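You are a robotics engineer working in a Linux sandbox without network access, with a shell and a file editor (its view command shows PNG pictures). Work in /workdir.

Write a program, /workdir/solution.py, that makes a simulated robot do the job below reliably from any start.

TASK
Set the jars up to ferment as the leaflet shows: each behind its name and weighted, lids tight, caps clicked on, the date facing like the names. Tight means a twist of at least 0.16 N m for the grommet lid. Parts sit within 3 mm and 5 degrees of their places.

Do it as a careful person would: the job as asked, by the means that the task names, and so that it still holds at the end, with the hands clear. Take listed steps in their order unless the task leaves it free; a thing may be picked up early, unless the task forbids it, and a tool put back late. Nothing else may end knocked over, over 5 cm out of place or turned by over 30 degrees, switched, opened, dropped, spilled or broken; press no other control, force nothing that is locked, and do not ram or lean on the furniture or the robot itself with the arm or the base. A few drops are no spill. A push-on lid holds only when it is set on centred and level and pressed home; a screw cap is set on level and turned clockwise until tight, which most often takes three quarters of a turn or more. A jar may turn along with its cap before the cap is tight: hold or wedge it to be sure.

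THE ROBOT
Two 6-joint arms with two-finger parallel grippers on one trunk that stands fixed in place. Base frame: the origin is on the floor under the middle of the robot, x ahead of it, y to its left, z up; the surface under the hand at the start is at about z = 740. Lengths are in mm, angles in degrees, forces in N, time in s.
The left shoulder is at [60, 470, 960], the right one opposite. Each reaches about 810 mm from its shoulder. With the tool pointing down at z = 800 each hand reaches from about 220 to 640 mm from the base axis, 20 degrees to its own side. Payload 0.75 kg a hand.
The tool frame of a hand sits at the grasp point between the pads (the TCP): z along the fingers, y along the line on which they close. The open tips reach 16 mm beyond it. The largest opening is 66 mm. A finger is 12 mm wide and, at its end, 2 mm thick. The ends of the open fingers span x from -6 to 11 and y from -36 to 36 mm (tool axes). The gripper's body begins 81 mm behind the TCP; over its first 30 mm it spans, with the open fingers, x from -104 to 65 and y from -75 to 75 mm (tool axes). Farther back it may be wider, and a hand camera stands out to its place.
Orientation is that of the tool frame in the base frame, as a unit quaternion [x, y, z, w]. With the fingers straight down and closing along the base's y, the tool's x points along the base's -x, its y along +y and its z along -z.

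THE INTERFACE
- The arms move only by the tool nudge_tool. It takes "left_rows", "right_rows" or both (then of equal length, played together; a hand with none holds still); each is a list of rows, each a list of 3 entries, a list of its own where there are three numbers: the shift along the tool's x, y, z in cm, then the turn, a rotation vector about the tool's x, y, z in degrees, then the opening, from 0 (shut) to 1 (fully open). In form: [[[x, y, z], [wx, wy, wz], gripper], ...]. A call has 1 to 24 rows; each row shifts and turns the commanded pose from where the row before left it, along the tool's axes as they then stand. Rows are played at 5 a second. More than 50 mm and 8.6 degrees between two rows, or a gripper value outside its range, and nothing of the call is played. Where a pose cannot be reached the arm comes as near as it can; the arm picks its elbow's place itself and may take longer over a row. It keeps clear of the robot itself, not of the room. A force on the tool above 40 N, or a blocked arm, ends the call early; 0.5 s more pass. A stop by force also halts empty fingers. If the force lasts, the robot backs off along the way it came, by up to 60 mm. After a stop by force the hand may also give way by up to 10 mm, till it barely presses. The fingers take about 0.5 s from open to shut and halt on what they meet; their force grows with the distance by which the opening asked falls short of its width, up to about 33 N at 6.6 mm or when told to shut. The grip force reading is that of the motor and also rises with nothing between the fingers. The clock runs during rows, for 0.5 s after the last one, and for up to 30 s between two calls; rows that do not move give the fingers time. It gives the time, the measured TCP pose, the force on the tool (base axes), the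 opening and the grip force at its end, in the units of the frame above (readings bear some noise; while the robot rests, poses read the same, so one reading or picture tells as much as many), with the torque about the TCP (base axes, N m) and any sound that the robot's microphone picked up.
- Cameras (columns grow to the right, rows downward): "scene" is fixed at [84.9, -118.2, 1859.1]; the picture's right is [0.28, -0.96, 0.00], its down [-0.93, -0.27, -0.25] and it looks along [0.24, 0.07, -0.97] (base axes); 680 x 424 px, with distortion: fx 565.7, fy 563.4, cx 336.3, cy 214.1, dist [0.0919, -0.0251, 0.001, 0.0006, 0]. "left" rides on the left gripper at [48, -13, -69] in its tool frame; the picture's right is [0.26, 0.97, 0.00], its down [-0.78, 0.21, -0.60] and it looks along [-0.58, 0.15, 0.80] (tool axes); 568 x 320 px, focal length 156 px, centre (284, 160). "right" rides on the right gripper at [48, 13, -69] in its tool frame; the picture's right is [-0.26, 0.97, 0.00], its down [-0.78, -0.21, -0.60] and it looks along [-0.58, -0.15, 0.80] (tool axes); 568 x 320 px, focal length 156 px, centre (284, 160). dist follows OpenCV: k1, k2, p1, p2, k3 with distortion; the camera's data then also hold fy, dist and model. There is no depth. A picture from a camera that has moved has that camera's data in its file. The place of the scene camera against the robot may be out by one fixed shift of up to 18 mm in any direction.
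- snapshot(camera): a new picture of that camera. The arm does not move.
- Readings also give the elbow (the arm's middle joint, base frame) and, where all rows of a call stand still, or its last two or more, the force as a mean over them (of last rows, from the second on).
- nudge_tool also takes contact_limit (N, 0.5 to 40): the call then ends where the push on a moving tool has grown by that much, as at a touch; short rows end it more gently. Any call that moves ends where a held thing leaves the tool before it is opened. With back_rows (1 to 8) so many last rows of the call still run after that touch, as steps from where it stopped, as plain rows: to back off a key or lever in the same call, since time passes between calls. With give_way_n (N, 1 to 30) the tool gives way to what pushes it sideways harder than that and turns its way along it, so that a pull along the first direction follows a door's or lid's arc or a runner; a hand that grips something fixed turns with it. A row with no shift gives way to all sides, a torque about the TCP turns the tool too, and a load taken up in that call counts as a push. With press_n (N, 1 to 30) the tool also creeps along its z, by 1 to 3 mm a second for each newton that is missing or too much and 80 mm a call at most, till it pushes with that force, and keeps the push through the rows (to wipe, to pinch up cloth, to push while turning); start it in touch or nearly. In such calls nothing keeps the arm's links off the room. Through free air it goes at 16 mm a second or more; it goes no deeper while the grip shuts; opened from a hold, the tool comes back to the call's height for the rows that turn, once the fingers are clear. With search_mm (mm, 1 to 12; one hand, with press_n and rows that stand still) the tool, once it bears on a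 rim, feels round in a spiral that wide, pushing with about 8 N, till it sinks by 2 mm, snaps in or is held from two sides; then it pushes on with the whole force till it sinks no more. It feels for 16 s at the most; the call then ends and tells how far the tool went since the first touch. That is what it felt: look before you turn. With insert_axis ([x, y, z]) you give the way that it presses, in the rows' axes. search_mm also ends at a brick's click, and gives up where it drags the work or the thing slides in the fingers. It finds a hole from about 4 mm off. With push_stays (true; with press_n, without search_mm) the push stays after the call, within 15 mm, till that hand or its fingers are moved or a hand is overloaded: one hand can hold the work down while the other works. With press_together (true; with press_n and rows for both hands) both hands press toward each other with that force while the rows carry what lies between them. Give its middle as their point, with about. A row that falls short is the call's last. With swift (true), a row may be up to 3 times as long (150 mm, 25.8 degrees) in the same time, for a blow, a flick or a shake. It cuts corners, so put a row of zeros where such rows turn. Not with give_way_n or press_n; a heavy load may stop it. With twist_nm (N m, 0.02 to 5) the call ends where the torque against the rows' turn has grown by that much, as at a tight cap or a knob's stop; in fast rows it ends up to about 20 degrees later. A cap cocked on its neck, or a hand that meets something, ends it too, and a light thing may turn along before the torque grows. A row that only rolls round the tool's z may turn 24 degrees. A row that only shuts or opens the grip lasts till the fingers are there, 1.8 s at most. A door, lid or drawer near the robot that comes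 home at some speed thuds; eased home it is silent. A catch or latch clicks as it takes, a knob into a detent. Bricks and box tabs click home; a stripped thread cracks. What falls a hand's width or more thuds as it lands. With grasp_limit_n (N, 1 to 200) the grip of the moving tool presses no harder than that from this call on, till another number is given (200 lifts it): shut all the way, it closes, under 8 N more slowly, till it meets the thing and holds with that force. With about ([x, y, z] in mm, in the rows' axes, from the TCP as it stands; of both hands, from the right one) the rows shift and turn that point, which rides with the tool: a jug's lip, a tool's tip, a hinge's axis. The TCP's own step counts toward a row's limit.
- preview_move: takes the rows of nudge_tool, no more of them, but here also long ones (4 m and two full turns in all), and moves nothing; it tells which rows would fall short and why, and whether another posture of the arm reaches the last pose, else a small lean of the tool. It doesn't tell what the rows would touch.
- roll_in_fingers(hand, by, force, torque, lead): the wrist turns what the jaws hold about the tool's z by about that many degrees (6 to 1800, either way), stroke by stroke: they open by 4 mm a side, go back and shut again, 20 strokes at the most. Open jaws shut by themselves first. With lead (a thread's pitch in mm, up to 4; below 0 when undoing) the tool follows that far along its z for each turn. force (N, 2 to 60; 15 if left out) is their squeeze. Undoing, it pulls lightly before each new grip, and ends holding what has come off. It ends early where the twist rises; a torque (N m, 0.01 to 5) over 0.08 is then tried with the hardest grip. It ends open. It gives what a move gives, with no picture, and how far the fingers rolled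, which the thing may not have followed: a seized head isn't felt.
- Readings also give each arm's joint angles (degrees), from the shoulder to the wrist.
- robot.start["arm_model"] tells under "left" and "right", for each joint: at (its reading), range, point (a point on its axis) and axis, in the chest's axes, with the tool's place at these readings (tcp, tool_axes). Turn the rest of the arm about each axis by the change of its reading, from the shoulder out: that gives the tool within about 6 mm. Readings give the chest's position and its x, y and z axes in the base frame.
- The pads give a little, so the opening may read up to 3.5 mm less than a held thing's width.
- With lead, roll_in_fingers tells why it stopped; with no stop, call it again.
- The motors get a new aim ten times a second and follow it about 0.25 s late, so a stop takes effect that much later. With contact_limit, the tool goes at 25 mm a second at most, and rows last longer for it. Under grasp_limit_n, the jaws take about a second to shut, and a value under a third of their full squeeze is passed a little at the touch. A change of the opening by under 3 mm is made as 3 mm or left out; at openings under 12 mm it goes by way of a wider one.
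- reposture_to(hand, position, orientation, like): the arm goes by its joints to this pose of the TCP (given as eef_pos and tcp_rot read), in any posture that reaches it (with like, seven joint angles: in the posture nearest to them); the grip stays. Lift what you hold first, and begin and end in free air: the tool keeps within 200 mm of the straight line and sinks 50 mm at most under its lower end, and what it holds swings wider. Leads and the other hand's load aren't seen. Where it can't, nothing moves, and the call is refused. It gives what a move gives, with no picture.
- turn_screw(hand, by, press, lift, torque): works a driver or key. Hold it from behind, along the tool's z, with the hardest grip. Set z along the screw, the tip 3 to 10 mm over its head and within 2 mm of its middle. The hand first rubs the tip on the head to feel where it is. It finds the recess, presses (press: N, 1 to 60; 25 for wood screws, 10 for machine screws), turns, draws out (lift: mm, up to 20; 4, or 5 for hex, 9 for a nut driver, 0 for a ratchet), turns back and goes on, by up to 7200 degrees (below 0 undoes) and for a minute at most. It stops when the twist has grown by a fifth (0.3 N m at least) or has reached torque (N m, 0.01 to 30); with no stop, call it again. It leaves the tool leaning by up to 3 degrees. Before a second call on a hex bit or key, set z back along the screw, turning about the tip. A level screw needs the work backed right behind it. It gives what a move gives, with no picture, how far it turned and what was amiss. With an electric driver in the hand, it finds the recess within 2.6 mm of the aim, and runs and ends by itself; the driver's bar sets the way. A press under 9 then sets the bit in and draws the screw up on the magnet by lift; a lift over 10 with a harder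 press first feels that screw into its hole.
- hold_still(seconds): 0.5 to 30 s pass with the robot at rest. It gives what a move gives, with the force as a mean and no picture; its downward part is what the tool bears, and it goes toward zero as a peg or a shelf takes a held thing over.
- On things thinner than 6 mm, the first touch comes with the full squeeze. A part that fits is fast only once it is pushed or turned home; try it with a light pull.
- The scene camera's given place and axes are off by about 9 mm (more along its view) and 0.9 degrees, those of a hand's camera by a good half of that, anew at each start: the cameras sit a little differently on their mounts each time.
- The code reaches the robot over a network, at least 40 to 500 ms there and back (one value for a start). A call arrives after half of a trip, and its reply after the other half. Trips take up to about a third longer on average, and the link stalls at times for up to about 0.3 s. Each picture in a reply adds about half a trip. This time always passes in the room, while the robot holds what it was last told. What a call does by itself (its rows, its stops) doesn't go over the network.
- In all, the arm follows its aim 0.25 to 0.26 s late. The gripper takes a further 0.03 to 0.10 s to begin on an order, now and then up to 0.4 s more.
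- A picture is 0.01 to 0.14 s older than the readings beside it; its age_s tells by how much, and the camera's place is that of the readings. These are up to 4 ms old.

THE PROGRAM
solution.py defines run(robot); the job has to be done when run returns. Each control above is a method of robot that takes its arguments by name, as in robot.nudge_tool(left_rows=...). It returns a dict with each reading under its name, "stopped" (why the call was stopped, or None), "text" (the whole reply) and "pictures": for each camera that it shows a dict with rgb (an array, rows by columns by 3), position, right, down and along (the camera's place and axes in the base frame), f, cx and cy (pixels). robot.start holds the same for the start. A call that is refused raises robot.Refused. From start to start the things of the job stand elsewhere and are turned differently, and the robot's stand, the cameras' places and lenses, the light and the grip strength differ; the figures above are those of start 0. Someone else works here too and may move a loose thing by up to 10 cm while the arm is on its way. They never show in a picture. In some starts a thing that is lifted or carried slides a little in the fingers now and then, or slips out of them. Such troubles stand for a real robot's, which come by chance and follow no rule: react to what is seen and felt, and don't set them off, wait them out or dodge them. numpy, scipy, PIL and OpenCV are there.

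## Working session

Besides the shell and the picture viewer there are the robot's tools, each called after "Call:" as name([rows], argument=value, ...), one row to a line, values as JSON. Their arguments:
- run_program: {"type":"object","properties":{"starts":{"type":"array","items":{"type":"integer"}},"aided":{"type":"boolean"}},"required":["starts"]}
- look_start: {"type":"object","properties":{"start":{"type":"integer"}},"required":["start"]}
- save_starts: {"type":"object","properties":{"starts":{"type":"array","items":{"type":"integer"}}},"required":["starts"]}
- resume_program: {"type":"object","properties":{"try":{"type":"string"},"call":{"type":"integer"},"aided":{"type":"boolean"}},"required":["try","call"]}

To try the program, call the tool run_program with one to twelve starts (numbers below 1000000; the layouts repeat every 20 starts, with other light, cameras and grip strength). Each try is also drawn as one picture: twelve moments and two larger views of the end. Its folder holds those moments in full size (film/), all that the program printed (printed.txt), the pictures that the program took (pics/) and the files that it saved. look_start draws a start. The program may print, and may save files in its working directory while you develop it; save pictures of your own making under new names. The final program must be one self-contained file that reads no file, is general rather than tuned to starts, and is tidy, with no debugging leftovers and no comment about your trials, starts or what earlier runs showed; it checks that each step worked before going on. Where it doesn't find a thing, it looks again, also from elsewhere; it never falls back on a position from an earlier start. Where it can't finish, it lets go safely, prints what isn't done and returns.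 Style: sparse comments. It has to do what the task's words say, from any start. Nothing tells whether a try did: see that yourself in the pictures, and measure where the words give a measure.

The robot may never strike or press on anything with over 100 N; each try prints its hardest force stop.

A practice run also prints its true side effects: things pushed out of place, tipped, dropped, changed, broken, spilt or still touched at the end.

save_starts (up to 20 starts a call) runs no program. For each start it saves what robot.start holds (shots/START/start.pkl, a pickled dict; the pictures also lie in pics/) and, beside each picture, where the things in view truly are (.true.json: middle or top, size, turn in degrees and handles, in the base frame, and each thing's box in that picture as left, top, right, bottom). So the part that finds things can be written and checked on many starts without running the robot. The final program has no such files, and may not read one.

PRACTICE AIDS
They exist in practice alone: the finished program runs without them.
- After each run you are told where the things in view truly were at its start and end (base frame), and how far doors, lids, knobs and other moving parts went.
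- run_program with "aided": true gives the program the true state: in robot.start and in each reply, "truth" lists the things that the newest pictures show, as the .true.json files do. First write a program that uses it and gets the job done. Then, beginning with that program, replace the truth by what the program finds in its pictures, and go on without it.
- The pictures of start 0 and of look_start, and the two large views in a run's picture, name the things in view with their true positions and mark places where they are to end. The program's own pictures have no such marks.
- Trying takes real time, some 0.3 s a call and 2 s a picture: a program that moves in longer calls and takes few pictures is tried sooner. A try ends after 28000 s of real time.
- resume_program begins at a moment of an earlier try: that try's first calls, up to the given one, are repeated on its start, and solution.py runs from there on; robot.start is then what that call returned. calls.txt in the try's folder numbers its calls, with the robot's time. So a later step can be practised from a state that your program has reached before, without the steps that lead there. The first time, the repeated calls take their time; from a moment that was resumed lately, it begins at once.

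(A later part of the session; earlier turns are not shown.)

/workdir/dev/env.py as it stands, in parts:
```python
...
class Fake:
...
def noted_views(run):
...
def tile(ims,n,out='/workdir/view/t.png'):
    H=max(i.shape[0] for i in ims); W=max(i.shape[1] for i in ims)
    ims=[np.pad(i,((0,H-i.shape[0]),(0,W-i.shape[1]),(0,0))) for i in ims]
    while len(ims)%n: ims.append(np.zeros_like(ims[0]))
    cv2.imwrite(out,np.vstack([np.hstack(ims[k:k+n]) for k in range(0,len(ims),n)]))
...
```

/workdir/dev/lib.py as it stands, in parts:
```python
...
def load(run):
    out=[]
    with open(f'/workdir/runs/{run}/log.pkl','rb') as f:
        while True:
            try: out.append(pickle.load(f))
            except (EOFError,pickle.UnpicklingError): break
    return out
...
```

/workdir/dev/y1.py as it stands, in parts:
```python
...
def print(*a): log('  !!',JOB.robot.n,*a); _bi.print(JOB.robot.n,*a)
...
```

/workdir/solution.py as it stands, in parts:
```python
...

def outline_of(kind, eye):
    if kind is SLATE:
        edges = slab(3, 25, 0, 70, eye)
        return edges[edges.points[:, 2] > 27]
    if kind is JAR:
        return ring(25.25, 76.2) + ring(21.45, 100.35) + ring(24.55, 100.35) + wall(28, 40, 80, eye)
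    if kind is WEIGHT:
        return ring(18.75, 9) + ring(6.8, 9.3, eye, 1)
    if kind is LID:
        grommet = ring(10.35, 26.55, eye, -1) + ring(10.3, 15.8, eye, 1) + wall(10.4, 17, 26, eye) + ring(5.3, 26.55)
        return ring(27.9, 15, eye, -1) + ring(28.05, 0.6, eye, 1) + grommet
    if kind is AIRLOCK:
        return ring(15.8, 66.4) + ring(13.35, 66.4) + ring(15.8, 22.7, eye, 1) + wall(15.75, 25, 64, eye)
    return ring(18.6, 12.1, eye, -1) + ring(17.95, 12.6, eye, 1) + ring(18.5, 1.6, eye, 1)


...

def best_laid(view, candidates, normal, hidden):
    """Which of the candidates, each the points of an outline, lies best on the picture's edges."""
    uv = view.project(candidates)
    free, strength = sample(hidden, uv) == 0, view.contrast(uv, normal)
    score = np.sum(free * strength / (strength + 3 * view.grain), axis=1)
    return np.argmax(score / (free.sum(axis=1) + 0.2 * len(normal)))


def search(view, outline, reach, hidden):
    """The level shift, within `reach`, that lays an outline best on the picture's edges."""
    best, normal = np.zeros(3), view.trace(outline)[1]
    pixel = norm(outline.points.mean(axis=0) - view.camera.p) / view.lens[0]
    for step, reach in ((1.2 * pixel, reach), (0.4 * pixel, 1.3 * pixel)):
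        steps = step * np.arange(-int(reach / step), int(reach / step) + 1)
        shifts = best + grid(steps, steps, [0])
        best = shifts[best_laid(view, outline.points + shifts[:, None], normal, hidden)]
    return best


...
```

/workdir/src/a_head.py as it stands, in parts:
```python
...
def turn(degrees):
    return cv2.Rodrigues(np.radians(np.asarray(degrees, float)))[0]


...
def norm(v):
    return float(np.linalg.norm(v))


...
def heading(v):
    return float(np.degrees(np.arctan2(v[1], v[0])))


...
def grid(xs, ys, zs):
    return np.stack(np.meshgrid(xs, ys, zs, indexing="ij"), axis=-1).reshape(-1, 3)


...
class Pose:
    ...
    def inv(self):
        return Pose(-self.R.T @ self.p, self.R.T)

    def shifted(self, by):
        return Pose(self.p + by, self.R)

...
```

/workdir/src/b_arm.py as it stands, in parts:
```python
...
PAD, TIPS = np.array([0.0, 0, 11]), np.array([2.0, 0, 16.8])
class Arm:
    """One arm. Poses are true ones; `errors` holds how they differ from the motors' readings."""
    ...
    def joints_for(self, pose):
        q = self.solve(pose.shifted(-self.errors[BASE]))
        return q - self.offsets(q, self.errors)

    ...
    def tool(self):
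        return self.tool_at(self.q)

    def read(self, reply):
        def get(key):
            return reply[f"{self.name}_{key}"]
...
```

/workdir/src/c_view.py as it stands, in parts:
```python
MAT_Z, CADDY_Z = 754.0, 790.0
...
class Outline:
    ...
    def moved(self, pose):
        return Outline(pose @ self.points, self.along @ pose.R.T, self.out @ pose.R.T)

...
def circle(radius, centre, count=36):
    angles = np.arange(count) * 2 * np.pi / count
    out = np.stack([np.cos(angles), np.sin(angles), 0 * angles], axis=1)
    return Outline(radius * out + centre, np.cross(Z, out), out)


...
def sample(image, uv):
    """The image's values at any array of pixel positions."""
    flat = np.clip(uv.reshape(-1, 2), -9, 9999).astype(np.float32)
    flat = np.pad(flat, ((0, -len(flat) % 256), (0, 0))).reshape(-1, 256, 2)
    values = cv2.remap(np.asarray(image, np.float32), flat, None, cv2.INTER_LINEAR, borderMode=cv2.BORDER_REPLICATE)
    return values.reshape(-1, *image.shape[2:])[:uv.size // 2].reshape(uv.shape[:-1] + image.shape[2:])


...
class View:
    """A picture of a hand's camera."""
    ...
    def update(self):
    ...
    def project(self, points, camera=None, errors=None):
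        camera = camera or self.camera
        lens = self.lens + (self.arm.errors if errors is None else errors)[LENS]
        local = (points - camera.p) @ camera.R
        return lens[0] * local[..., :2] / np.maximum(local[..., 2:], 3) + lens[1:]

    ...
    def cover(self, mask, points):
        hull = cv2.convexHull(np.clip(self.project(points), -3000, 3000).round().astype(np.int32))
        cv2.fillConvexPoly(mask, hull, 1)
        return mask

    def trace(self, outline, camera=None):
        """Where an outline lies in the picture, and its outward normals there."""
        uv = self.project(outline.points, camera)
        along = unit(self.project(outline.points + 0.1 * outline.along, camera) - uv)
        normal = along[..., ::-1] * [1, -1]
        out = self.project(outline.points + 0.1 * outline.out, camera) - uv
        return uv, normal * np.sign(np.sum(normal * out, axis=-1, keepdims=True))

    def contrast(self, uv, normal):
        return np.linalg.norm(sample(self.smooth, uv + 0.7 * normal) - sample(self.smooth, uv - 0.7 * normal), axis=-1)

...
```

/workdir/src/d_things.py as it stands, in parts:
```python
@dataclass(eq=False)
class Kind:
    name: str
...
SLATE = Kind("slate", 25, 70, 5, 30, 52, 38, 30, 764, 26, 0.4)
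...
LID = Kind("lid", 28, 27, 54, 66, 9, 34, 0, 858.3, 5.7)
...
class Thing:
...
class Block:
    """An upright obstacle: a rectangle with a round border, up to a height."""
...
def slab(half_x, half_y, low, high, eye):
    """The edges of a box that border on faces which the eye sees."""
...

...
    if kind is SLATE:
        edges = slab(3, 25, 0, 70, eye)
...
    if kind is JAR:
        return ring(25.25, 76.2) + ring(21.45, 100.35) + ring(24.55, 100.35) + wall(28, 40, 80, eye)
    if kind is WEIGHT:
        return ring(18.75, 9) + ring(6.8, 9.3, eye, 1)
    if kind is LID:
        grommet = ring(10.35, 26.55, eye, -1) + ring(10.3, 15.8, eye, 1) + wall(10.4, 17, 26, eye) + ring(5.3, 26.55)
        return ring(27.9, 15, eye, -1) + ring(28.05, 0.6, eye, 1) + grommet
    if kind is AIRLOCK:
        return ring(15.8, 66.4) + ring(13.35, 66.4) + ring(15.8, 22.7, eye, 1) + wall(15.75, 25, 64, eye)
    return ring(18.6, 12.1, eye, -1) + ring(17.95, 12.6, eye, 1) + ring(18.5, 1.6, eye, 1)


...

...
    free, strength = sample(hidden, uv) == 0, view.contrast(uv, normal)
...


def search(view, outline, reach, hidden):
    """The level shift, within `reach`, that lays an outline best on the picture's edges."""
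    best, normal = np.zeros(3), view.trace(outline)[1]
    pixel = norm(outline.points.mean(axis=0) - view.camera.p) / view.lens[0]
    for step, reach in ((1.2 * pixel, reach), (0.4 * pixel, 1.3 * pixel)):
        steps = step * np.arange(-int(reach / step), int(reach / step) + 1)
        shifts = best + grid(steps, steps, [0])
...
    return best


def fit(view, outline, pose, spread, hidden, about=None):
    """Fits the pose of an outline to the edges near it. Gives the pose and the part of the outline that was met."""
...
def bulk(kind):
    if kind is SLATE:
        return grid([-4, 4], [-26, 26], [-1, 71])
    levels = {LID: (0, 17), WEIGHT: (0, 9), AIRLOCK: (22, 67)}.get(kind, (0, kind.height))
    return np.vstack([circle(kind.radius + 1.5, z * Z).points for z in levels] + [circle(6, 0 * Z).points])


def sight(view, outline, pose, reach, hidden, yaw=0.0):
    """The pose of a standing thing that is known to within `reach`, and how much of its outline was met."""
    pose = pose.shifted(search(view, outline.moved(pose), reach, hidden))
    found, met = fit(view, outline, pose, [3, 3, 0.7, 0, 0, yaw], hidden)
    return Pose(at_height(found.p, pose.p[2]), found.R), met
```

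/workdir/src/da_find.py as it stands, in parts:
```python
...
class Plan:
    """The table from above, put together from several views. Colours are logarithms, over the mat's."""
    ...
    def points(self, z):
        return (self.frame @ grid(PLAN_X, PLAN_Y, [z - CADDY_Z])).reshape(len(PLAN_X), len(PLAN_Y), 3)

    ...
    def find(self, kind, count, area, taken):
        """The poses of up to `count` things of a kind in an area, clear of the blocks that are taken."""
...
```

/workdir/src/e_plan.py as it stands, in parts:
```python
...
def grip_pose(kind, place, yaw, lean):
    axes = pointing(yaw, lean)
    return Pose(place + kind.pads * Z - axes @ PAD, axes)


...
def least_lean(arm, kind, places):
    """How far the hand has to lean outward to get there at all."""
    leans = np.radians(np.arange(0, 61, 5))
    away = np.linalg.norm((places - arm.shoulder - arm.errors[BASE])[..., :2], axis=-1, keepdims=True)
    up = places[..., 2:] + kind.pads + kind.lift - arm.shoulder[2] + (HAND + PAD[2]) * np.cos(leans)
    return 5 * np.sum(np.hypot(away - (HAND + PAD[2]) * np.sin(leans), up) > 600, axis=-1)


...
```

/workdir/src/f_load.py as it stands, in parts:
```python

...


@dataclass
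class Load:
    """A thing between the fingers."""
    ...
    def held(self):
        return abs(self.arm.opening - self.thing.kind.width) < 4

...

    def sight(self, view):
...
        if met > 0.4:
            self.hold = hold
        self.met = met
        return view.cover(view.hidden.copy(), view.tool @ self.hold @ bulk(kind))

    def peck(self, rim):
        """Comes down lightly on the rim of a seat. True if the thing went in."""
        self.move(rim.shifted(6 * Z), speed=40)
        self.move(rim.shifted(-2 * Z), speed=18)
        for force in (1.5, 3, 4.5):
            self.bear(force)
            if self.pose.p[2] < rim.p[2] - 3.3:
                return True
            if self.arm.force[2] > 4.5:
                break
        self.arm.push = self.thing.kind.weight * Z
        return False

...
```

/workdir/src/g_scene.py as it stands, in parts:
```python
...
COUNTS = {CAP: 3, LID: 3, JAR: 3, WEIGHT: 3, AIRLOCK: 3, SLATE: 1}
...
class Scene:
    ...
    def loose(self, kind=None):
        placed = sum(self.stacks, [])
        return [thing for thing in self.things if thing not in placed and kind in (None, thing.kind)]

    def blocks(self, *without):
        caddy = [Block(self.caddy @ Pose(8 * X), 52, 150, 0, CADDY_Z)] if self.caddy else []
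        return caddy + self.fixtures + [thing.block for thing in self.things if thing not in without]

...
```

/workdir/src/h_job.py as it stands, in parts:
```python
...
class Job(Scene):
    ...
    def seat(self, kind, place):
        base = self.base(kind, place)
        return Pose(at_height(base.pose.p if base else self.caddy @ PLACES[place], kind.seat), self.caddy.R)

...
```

```bash
cd /workdir
python - <<'EOF'
def sub(f,a,b):
    s=open(f).read(); assert s.count(a)==1,(f,a,s.count(a)); open(f,'w').write(s.replace(a,b))
s=open('src/f_load.py').read()
a=s.index('    def sight(self, view):'); b=s.index('    def peck(self')
s=s[:a]+'''    def sight(self, view):
        """Measures how the thing sits in the fingers, where it may have slid. Gives the hidden parts of the picture."""
        kind, guesses = self.thing.kind, []
        for tip in (0, -4, 4, -8, 8, -13, 13, -18, 18):
            pose = view.tool @ Pose(PAD, turn(tip * Y)) @ self.hold.shifted(-PAD)
            outline = outline_of(kind, pose.inv() @ view.camera.p, not self.seated)
            laid = outline.moved(pose)
            shifts = SLIDES @ view.tool.R.T
            scores = agreement(view, laid.points + shifts[:, None], view.trace(laid)[1], view.hidden)
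            shift = shifts[np.argmax(scores - SHIFT_COST * np.linalg.norm(shifts, axis=1))]
            pose, met = fit(view, outline, pose.shifted(shift), HOLD_SPREAD, view.hidden, kind.pads * Z)
            laid = outline.moved(pose)
            score = agreement(view, laid.points, view.trace(laid)[1], view.hidden)
            guesses.append((score - TIP_COST * abs(tip) - SHIFT_COST * norm(shift), met, view.tool.inv() @ pose))
        _, met, hold = max(guesses, key=lambda guess: guess[0])
        if met > 0.4:
            self.hold = hold
        self.met = met
        return view.cover(view.hidden.copy(), view.tool @ self.hold @ bulk(kind))

'''+s[b:]
s=s.replace('@dataclass\nclass Load:','''SLIDES = grid(np.arange(-7, 7.1, 0.5), [0], np.arange(-5, 11.1, 1))
HOLD_SPREAD = [1, 0.7, 0.7, 0.7, 1, 0.8]
TIP_COST, SHIFT_COST = 0.004, 0.006


@dataclass
class Load:''')
open('src/f_load.py','w').write(s)
sub('src/d_things.py','''def best_laid(view, candidates, normal, hidden):
    """Which of the candidates, each the points of an outline, lies best on the picture's edges."""
    uv = view.project(candidates)
    free, strength = sample(hidden, uv) == 0, view.contrast(uv, normal)
    score = np.sum(free * strength / (strength + 3 * view.grain), axis=1)
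    return np.argmax(score / (free.sum(axis=1) + 0.2 * len(normal)))
''','''def agreement(view, points, normal, hidden):
    """How well the points of an outline, or of many placings of it, lie on the picture's edges."""
    uv = view.project(points)
    free, strength = sample(hidden, uv) == 0, view.contrast(uv, normal)
    return np.sum(free * strength / (strength + 3 * view.grain), axis=-1) / (free.sum(axis=-1) + 0.2 * len(normal))
''')
sub('src/d_things.py','best = shifts[best_laid(view, outline.points + shifts[:, None], normal, hidden)]','best = shifts[np.argmax(agreement(view, outline.points + shifts[:, None], normal, hidden))]')
sub('src/d_things.py','''def outline_of(kind, eye):
    if kind is SLATE:
        edges = slab(3, 25, 0, 70, eye)
        return edges[edges.points[:, 2] > 27]
''','''def outline_of(kind, eye, lifted=False):
    if kind is SLATE:
        edges = slab(3, 25, 0, 70, eye)
        return edges[lifted | (edges.points[:, 2] > 27)]
''')
EOF
cat > dev/h6.py <<'EOF'
exec(open('/workdir/dev/env.py').read())
import pickle,time
KINDS={k.name:k for k in COUNTS}
def collect(runs):
    out=[]
    for run in runs:
        start,V=noted_views(run); L=load(run); S=[r for n,t,r in L if n=='note' and t=='state']
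        if not S or S[0].get('true_caddy') is None: continue
        G=Pose(*S[0]['board'])@Pose(np.array([*S[0]['true_caddy'],CADDY_Z])).inv(); prev=None
        for v in V:
            if v.note['name']=='locate' and v.note['load'] is None: prev=None
            if v.note['name']!='held' or prev is not None: continue
            prev=v; kind=KINDS[v.note['kind']]; c=Pose(v.note['c'],v.note['R'])@(kind.height/2*Z)
            T=[t for t in v.truth or [] if t['name'].endswith(kind.name) and norm(G@t['centre']-c)<12]
            out.append((run,v.n,start,v.note,dict(rgb=v.rgb.astype(np.uint8),f=v.lens[0],cx=v.lens[1]+.5,cy=v.lens[2]+.5),T and (G@T[0]['centre'],T[0]['tilt'])))
    return out
if sys.argv[1]=='collect':
    D=collect(sys.argv[2:]); D=[(a,b,{k:v for k,v in s.items() if k not in('pictures','truth')},*r) for a,b,s,*r in D]; pickle.dump(D,open('/workdir/dev/held.pkl','wb')); print(len(D)); sys.exit()
for a in sys.argv[1:]: exec(a)
D=pickle.load(open('/workdir/dev/held.pkl','rb')); rng=np.random.default_rng(0); R={}; t0=time.time()
for run,n,start,note,pic,truth in D:
    kind=KINDS[note['kind']]
    if kind.name not in globals().get('ONLY',KINDS): continue
    arm=Arm(Fake(start),note['arm']); arm.errors=note['errors']; v=View(arm,pic,note['q'],note['opening']); prior=Pose(*note['hold'])
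    l=Load(arm,Thing(kind,None),prior); l.sight(v); ref=v.tool@l.hold; mid=kind.height/2*Z
    e=(ref@mid-truth[0])@turn(v.tool.yaw*Z) if truth else np.full(3,np.nan); e0=(v.tool@prior@mid-truth[0])@turn(v.tool.yaw*Z) if truth else np.full(3,np.nan)
    tip=rng.uniform(-12,12); sh=np.array([rng.uniform(-4,4),0,rng.uniform(-7,2)])
    l2=Load(arm,Thing(kind,None),Pose(PAD+sh,turn(tip*Y))@l.hold.shifted(-PAD)); l2.sight(v); d=ref.inv()@v.tool@l2.hold
    R.setdefault(kind.name,[]).append([*e0,*e,ref.tilt,truth[1] if truth else np.nan,l.met,abs(d.p[0]),abs(d.p[2]),d.tilt])
    if truth and abs(ref.tilt-truth[1])>3: print('  odd',run,n,kind.name,round(ref.tilt,1),truth[1],e)
for k,r in R.items():
    r=np.array(r); print(k,len(r),'prior',np.nanmean(r[:,:3],0).round(1),np.nanstd(r[:,:3],0).round(1),'est',np.nanmean(r[:,3:6],0).round(1),np.nanstd(r[:,3:6],0).round(1),'tilt est/true',np.nanmean(r[:,6:8],0).round(1),'met min',r[:,8].min().round(2),'slid err x,z,tilt med',np.median(r[:,9:],0).round(1),'90%',np.percentile(r[:,9:],90,axis=0).round(1))
print(round(time.time()-t0))
EOF
python dev/h6.py collect 024_start33 024_start44 024_start45 024_start47 024_start55 024_start60 020_start4 020_start1 020_start9; python dev/h6.py "ONLY=['jar','weight','lid','airlock','cap']"
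```

```text
106
  odd 024_start44 213 weight 5.4 1 [ 0.5  -0.84  0.81]
  odd 020_start4 177 weight 5.2 1 [0.02 0.25 0.99]
  odd 020_start4 196 weight 5.1 1 [ 0.62 -1.4  -0.78]
  odd 020_start4 223 weight 4.1 1 [ 0.19 -0.24  0.01]
jar 30 prior [-0.3 -0.1 -0.4] [0.9 0.6 1.2] est [-0.  -0.1  0.2] [0.8 0.5 0.5] tilt est/true [0.7 0.7] met min 0.62 slid err x,z,tilt med [0.1 0.  0.1] 90% [0.6 0.1 0.3]
weight 24 prior [ 0.2 -0.1 -0.6] [0.9 0.6 1.1] est [ 0.1 -0.2  0.2] [0.5 0.6 0.7] tilt est/true [1.7 0.8] met min 0.69 slid err x,z,tilt med [0.7 0.7 1.5] 90% [2.2 2.4 6. ]
lid 20 prior [-0.1  0.1  0. ] [1.  0.5 1.1] est [0.  0.1 0.3] [0.7 0.5 0.7] tilt est/true [0.8 0.8] met min 0.79 slid err x,z,tilt med [0.  0.  0.1] 90% [0.1 0.1 0.6]
airlock 12 prior [-0.2 -0.6  0.1] [0.6 0.8 1.1] est [ 0.1 -0.6 -0.3] [0.3 0.8 0.6] tilt est/true [1.4 1.5] met min 0.8 slid err x,z,tilt med [0.1 0.  0.1] 90% [1.2 0.4 0.6]
cap 11 prior [ 0.  -0.6 -1.1] [1.2 0.7 0.8] est [ 0.4 -0.5 -0.4] [0.4 0.6 0.4] tilt est/true [1.9 2. ] met min 0.88 slid err x,z,tilt med [0.3 0.3 0.7] 90% [ 2.4  1.2 23.4]
31
```

```bash
cd /workdir && cat >> dev/env.py <<'EOF'
KINDS={k.name:k for k in COUNTS}
def job_at(run,n):
    L=load(run); S=[r for m,t,r in L if m=='note' and t=='state' and r['n']==n][-1]
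    self=Job(Fake(L[0][2])); B=lambda b:Block(Pose(*b[:2]),*b[2:]); self.caddy=Pose(*S['caddy']); self.fixtures=[B(b) for b in S['fixtures']]; self.mat=B(S['mat'])
    self.things=[Thing(KINDS[k],Pose(p,R),h,l) for k,p,R,h,l in S['things']]; self.stacks=[[self.things[k] for k in s] for s in S['stacks']]
    for a,d in zip(self.arms,S['arms']): a.__dict__.update(d)
    return self
EOF
cat > dev/g1.py <<'EOF'
exec(open('/workdir/dev/env.py').read())
job=job_at('024_start55',465); lid=job.loose(LID)[0]; seat=job.seat(LID,0); print(lid.pose.p,seat.p)
for arm in job.arms:
    print(arm.name,arm.errors[:9].round(1),[arm.joints_for(grip_pose(LID,seat.p+h*Z,heading(seat.p-arm.shoulder),0))[2].round(1) for h in (0,16,22,34)],least_lean(arm,LID,seat.p),least_lean(arm,LID,lid.pose.p))
start,V=noted_views('024_start55'); V=[v for v in V if v.n>465]; print(len(V))
plan=Plan(V[:3],job.caddy); print(plan.find(LID,3,Block(Pose(lid.pose.p),0,0,130,np.inf),job.blocks()[:1]+[o.block for o in job.things if o is not lid]),[(f[1].p,f[2],f[3]) for f in plan.found])
ims=[]
for v in V[:4]:
    im=np.ascontiguousarray(v.rgb[...,::-1].astype(np.uint8)); cv2.circle(im,tuple(np.int32(v.project(lid.pose.p+15*Z))),16,(0,255,255),1); ims.append(im)
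tile(ims,2)
EOF
python dev/g1.py
```

```text
[548.89   0.37 754.  ] [402.78   1.22 858.3 ]
left [ 0.7  0.6  0.5 -2.1 -2.4 -1.7  0.2 -0.3  7.3] [np.float64(36.4), np.float64(33.5), np.float64(32.2), np.float64(29.2)] 5 25
right [ 1.1  0.4  0.1 -2.8 -1.7 -0.2 -0.2  0.3  3.6] [np.float64(34.1), np.float64(30.8), np.float64(29.2), np.float64(25.3)] 5 25
11
[] []
```

View /workdir/view/t.png

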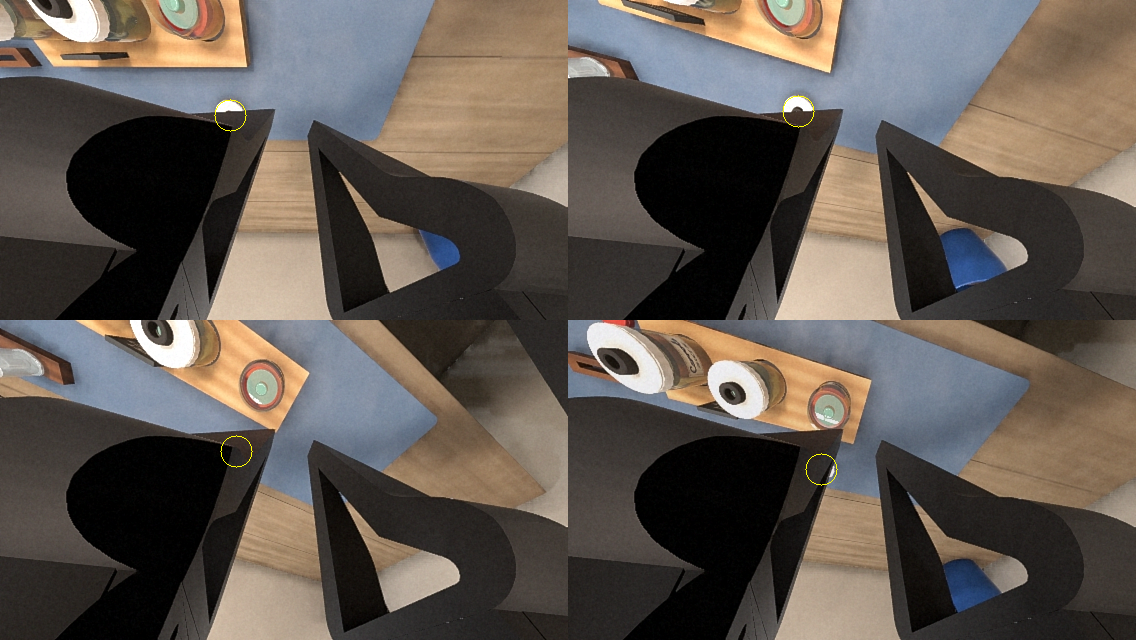

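```bash
cd /workdir; wc -l src/*.py dev/*.py
```

```text
    81 src/a_head.py
   198 src/b_arm.py
   284 src/c_view.py
   158 src/d_things.py
   112 src/da_find.py
   133 src/e_plan.py
    94 src/f_load.py
   185 src/g_scene.py
   243 src/h_job.py
     2 dev/_state.py
     8 dev/a1.py
    29 dev/a10.py
    10 dev/a11.py
    66 dev/a12.py
    22 dev/a2.py
    64 dev/a3.py
    23 dev/a4.py
    43 dev/a5.py
    24 dev/a6.py
    13 dev/a7.py
    32 dev/a8.py
    15 dev/a9.py
     8 dev/c1.py
    21 dev/c2.py
     4 dev/crop.py
    41 dev/e1.py
    20 dev/e2.py
    17 dev/e3.py
    22 dev/e4.py
    44 dev/env.py
    15 dev/f1.py
     6 dev/f2.py
    10 dev/g1.py
     8 dev/h1.py
    10 dev/h2.py
    11 dev/h3.py
    11 dev/h4.py
    13 dev/h5.py
    33 dev/h6.py
    15 dev/k1.py
    11 dev/k2.py
    14 dev/k3.py
    11 dev/k4.py
    40 dev/lib.py
    23 dev/mont.py
    11 dev/p1.py
    21 dev/p2.py
    10 dev/p3.py
     8 dev/p4.py
    26 dev/plan1.py
    26 dev/plan2.py
     9 dev/r1.py
    21 dev/rec.py
    76 dev/rings.py
     7 dev/s1.py
    18 dev/s2.py
     9 dev/s3.py
     9 dev/s4.py
    14 dev/s5.py
     5 dev/state.py
    10 dev/tile.py
    19 dev/v1.py
    13 dev/w1.py
    14 dev/w2.py
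    14 dev/w3.py
    14 dev/w4.py
    14 dev/w5.py
    10 dev/w6.py
    14 dev/w7.py
    12 dev/w8.py
     6 dev/w8b.py
     9 dev/w9.py
    76 dev/x1.py
     8 dev/x1a.py
    24 dev/x1b.py
    33 dev/x1c.py
    41 dev/x1d.py
    11 dev/x2.py
    50 dev/x3.py
    89 dev/y1.py
     1 dev/y2.py
    10 dev/y3.py
  3009 total
```

```bash
cd /workdir; cat src/a_head.py src/b_arm.py
```

```text
"""Sets up the fermenting set in the leaflet's order: slate, jars, weights, lids, airlocks, caps."""
from dataclasses import dataclass, field, replace
from itertools import combinations

import cv2
import numpy as np
from scipy.optimize import least_squares, minimize
from scipy.spatial.transform import Rotation

X, Y, Z = np.eye(3)


class Trouble(Exception):
    """A step did not work."""


def turn(degrees):
    return cv2.Rodrigues(np.radians(np.asarray(degrees, float)))[0]


def turn_of(matrix):
    return Rotation.from_matrix(matrix).as_rotvec(degrees=True)


def norm(v):
    return float(np.linalg.norm(v))


def unit(v):
    return v / (np.linalg.norm(v, axis=-1, keepdims=True) + 1e-12)


def wrap(degrees):
    return (degrees + 180) % 360 - 180


def heading(v):
    return float(np.degrees(np.arctan2(v[1], v[0])))


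def at_height(p, z):
    return np.array([p[0], p[1], z], float)


def grid(xs, ys, zs):
    return np.stack(np.meshgrid(xs, ys, zs, indexing="ij"), axis=-1).reshape(-1, 3)


@dataclass
class Pose:
    p: np.ndarray
    R: np.ndarray = field(default_factory=lambda: np.eye(3))

    def __matmul__(self, other):
        if isinstance(other, Pose):
            return Pose(self.p + self.R @ other.p, self.R @ other.R)
        return self.p + np.asarray(other, float) @ self.R.T

    def inv(self):
        return Pose(-self.R.T @ self.p, self.R.T)

    def shifted(self, by):
        return Pose(self.p + by, self.R)

    def towards(self, other, part):
        return Pose(self.p + part * (other.p - self.p), turn(part * turn_of(other.R @ self.R.T)) @ self.R)

    @property
    def yaw(self):
        return heading(np.cross(self.R[:, 1], Z))

    @property
    def tilt(self):
        return float(np.degrees(np.arccos(np.clip(abs(self.R[2, 2]), 0, 1))))


def pointing(yaw, lean=0.0):
    """Tool axes: fingers down, the camera looking towards `yaw`, the fingers leaning that way."""
    return turn(yaw * Z) @ turn((180 - lean) * Y)


UPPER_ARM, FOREARM, HAND = np.array([60.0, 0, 300]), 300.0, 199.7
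LOWEST = np.array([-172, -100, 22, -172, 8, -172])
HIGHEST = np.array([172, 67, 174, 172, 122, 172])
SAG = np.array([0, -0.135, -0.19, -0.8, -0.8, 0])  # degrees per N m
GIVE = np.array([1.0, 0.25, 0.3, 4, 1.5, 5.5])  # degrees per N m
FRICTION = np.array([0.25, 0.5, 0.5, 0.12, 0.2, 0.4])  # degrees
RUN_UP = np.array([0.35, 0.9, 0.7, 0.3, -0.8, 0.5])  # degrees, enough to set every joint sliding
MOUNTS = {"left": Pose(np.array([47.8, -12.5, -69.3]), turn([-31.15, -24.0, 72.4])),
          "right": Pose(np.array([47.9, 12.5, -70.0]), turn([-25.7, -33.37, 100.8]))}
OFFSET, BASE, MOUNT_TURN, MOUNT_SHIFT, LENS, FLEX = (slice(*s) for s in
                                                     ((0, 6), (6, 9), (9, 12), (12, 15), (15, 18), (18, 20)))
SPREAD = np.repeat([3, 8, 0.6, 6, 0.5, 0.04], [6, 3, 3, 3, 3, 2])
WIDEST = 66.0
PAD, TIPS = np.array([0.0, 0, 11]), np.array([2.0, 0, 16.8])


class Arm:
    """One arm. Poses are true ones; `errors` holds how they differ from the motors' readings."""

    def __init__(self, robot, name):
        self.robot, self.name = robot, name
        self.side = 1 if name == "left" else -1
        self.shoulder = np.add(robot.start["chest position"], robot.start["arm_model"][name]["point"][1])
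        self.errors = np.zeros(len(SPREAD))
        self.grip = WIDEST
        self.trim, self.drag = np.array([0, 0.7, 0.6, -0.4, 0.2, 0]), np.zeros(6)
        self.push = np.zeros(3)
        self.sightings, self.snapped = [], False
        self.read(robot.start)
        self.aim, self.command = self.q.copy(), self.q.copy()

    def chain(self, q):
        s = self.side
        upper = turn(-s * q[0] * Z) @ turn(q[1] * Y)
        fore = upper @ turn((q[2] - 90) * Y)
        rolled = fore @ turn(-s * q[3] * X)
        hand = rolled @ turn(q[4] * Y) @ turn(-s * q[5] * X) @ turn(90 * Y)
        elbow = self.shoulder + upper @ UPPER_ARM
        wrist = elbow + FOREARM * fore[:, 0]
        axes = np.array([-s * Z, upper[:, 1], upper[:, 1], -s * fore[:, 0], rolled[:, 1], -s * hand[:, 2]])
        points = np.array([self.shoulder, self.shoulder, elbow, wrist, wrist, wrist])
        return Pose(wrist + HAND * hand[:, 2], hand), axes, points

    def solve(self, pose):
        w = pose.p - HAND * pose.R[:, 2] - self.shoulder
        a, b, d = norm(UPPER_ARM), FOREARM, norm(w)
        crank = np.degrees(np.arctan2(UPPER_ARM[0], UPPER_ARM[2]))
        at_shoulder, at_elbow = np.degrees(np.arccos(np.clip(
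            [(a * a + d * d - b * b) / (2 * a * d), (a * a + b * b - d * d) / (2 * a * b)], -1, 1)))
        lift = np.degrees(np.arctan2(np.hypot(w[0], w[1]), w[2])) - at_shoulder - crank
        bend = 180 - at_elbow + crank
        m = (turn(heading(w) * Z) @ turn((lift + bend - 90) * Y)).T @ pose.R @ turn(-90 * Y)
        wrist = np.degrees([np.arctan2(m[1, 0], -m[2, 0]), np.arccos(np.clip(m[0, 0], -1, 1)),
                            np.arctan2(m[0, 1], m[0, 2])])
        return np.array([-self.side * heading(w), lift, bend, -self.side * wrist[0], wrist[1], -self.side * wrist[2]])

    def gravity(self, q):
        tool, axes, points = self.chain(q)
        shoulder, elbow, wrist = points[1:4]
        torque = np.zeros(6)
        for joints, mass, centre in ((2, 0.8, (shoulder + elbow) / 2), (3, 0.75, (elbow + wrist) / 2),
                                     (5, 0.9, wrist + 0.45 * (tool.p - wrist))):
            arm = centre - points[:joints]
            torque[:joints] += 9.81e-3 * mass * (arm[:, 0] * axes[:joints, 1] - arm[:, 1] * axes[:joints, 0])
        return torque

    def offsets(self, q, errors):
        off = errors[OFFSET].copy()
        off[1:3] += errors[FLEX] * (self.gravity(q)[1:3] - [8, 3.7])
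        return off

    def tool_at(self, q, errors=None):
        errors = self.errors if errors is None else errors
        return self.chain(q + self.offsets(q, errors))[0].shifted(errors[BASE])

    def joints_for(self, pose):
        q = self.solve(pose.shifted(-self.errors[BASE]))
        return q - self.offsets(q, self.errors)

    def mount(self, errors=None):
        errors = self.errors if errors is None else errors
        nominal = MOUNTS[self.name]
        return Pose(nominal.p + errors[MOUNT_SHIFT], turn(errors[MOUNT_TURN]) @ nominal.R)

    def reaches(self, pose, spare=0.0):
        q = self.joints_for(pose)
        return bool(np.all(q > LOWEST + spare) and np.all(q < HIGHEST - spare))

    @property
    def tool(self):
        return self.tool_at(self.q)

    def read(self, reply):
        def get(key):
            return reply[f"{self.name}_{key}"]
        self.q = self.solve(Pose(np.array(get("eef_pos")), Rotation.from_quat(get("tcp_rot")).as_matrix()))
        self.opening = get("opening")
        self.force = np.array(reply.get(f"{self.name}_mean force", get("contact_force")))
        self.torque = np.array(get("wrist_torque"))
        self.snapped |= "snap" in reply.get("text", "")
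        self.reply = reply
        return reply

    def play(self, commands):
        """Plays joint commands as rows of nudge_tool."""
        path = [self.command]
        for command in commands:
            step = self.chain(path[-1])[0].inv() @ self.chain(command)[0]
            parts = int(max(norm(step.p) / 42, norm(turn_of(step.R)) / 7.8)) + 1
            path += list(np.linspace(path[-1], command, parts + 1)[1:])
        for first in range(1, len(path), 24):
            rows, pose = [], self.chain(self.command)[0]
            for self.command in path[first:first + 24]:
                goal = self.chain(self.command)[0]
                step, pose = pose.inv() @ goal, goal
                rows.append([(step.p / 10).tolist(), turn_of(step.R).tolist(), self.grip / WIDEST])
            reply = self.read(self.robot.nudge_tool(**{self.name + "_rows": rows}))
            if reply["stopped"] or "out of reach" in reply["text"]:
                self.push = np.zeros(3)
                self.relax()
                self.command = self.q.copy() if reply["stopped"] else self.command_for(self.q)
                raise Trouble(reply["stopped"] or f"the {self.name} arm cannot get there")

    def command_for(self, q):
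        tool, axes, points = self.chain(q)
        torque = np.sum(axes * np.cross(tool @ PAD - points, self.push), axis=1) / 1000
        return q + SAG * self.gravity(q) + GIVE * torque + self.drag + self.trim

    def commands_for(self, path):
        """Commands that make the joints follow a path in spite of their sag and friction."""
        commands = []
        for q in path:
            self.drag = np.clip(self.drag + 5 * (q - self.aim), -FRICTION, FRICTION)
            self.aim = q
            commands.append(self.command_for(q))
        return commands

    def follow(self, path, rest=0):
        self.play(self.commands_for(path + path[-1:] * rest))

    def relax(self):
        """From the next command on, aims at where the arm is."""
        self.aim, self.drag = self.q.copy(), np.zeros(6)

    def line(self, start, goal, speed):
        rows = int(max(norm(goal.p - start.p) * 5 / speed, norm(turn_of(goal.R @ start.R.T)) / 6.5)) + 1
        return [self.joints_for(start.towards(goal, k / rows)) for k in range(1, rows + 1)]

    def sweep(self, start, end):
        """Joint values from `start` to `end`, eased at both ends."""
        shift = self.chain(start)[0].inv() @ self.chain(end)[0]
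        rows = int(max(norm(shift.p) / 28, norm(turn_of(shift.R)) / 5.5, max(abs(end - start)) / 7)) + 1
        parts = np.arange(1, rows + 1) / rows
        return [start + (part - np.sin(2 * np.pi * part) / 12) * (end - start) for part in parts]

    @property
    def goal(self):
        return self.tool_at(self.aim)

    def move(self, *goals, speed=190, rest=0):
        path, start = [], self.goal
        for goal in goals:
            path += self.line(start, goal, speed)
            start = goal
        self.follow(path, rest)

    def press(self, force, rest=1):
        """Brings the push of the fingers to `force`, where they are aimed."""
        commands = []
        for self.push in np.linspace(self.push, force, int(norm(force - self.push) / 2.5) + 2)[1:]:
            commands.append(self.command_for(self.aim))
        self.play(commands + commands[-1:] * rest)

    def fingers(self, opening):
        self.grip = opening
        self.play([self.command] * 3)

    def settle(self, goal, within, point=PAD, tries=4):
        """Comes down on `goal` again and again, till `point` of the tool is near its place, above all sideways."""
        q, sideways = self.joints_for(goal), unit(np.cross(Z, goal.p - self.shoulder))
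        for k in range(tries):
            self.follow([q - RUN_UP * part for part in (1, 1, 0.65, 0.3, 0)])
            miss = self.tool @ point - goal @ point
            self.trim += np.clip(max(0.85 / (1 + 0.7 * k), 0.3) * (q - self.q), -2, 2)
            if abs(miss @ sideways) < within and norm(miss) < within + 2:
                break
        self.drag[[0, 3, 5]] = 0
        return miss

    def look(self):
        picture = self.robot.snapshot(camera=self.name)["pictures"][self.name]
        axes = Rotation.from_matrix(np.array([picture[k] for k in ("right", "down", "along")]).T).as_matrix()
        camera = Pose(np.array(picture["position"], float), axes)
        self.sightings.append((self.chain(self.q)[0].inv() @ camera).p)
        given = Pose(np.median(self.sightings, axis=0), MOUNTS[self.name].R)
        return View(self, picture, self.solve(camera @ given.inv()), self.opening)
```

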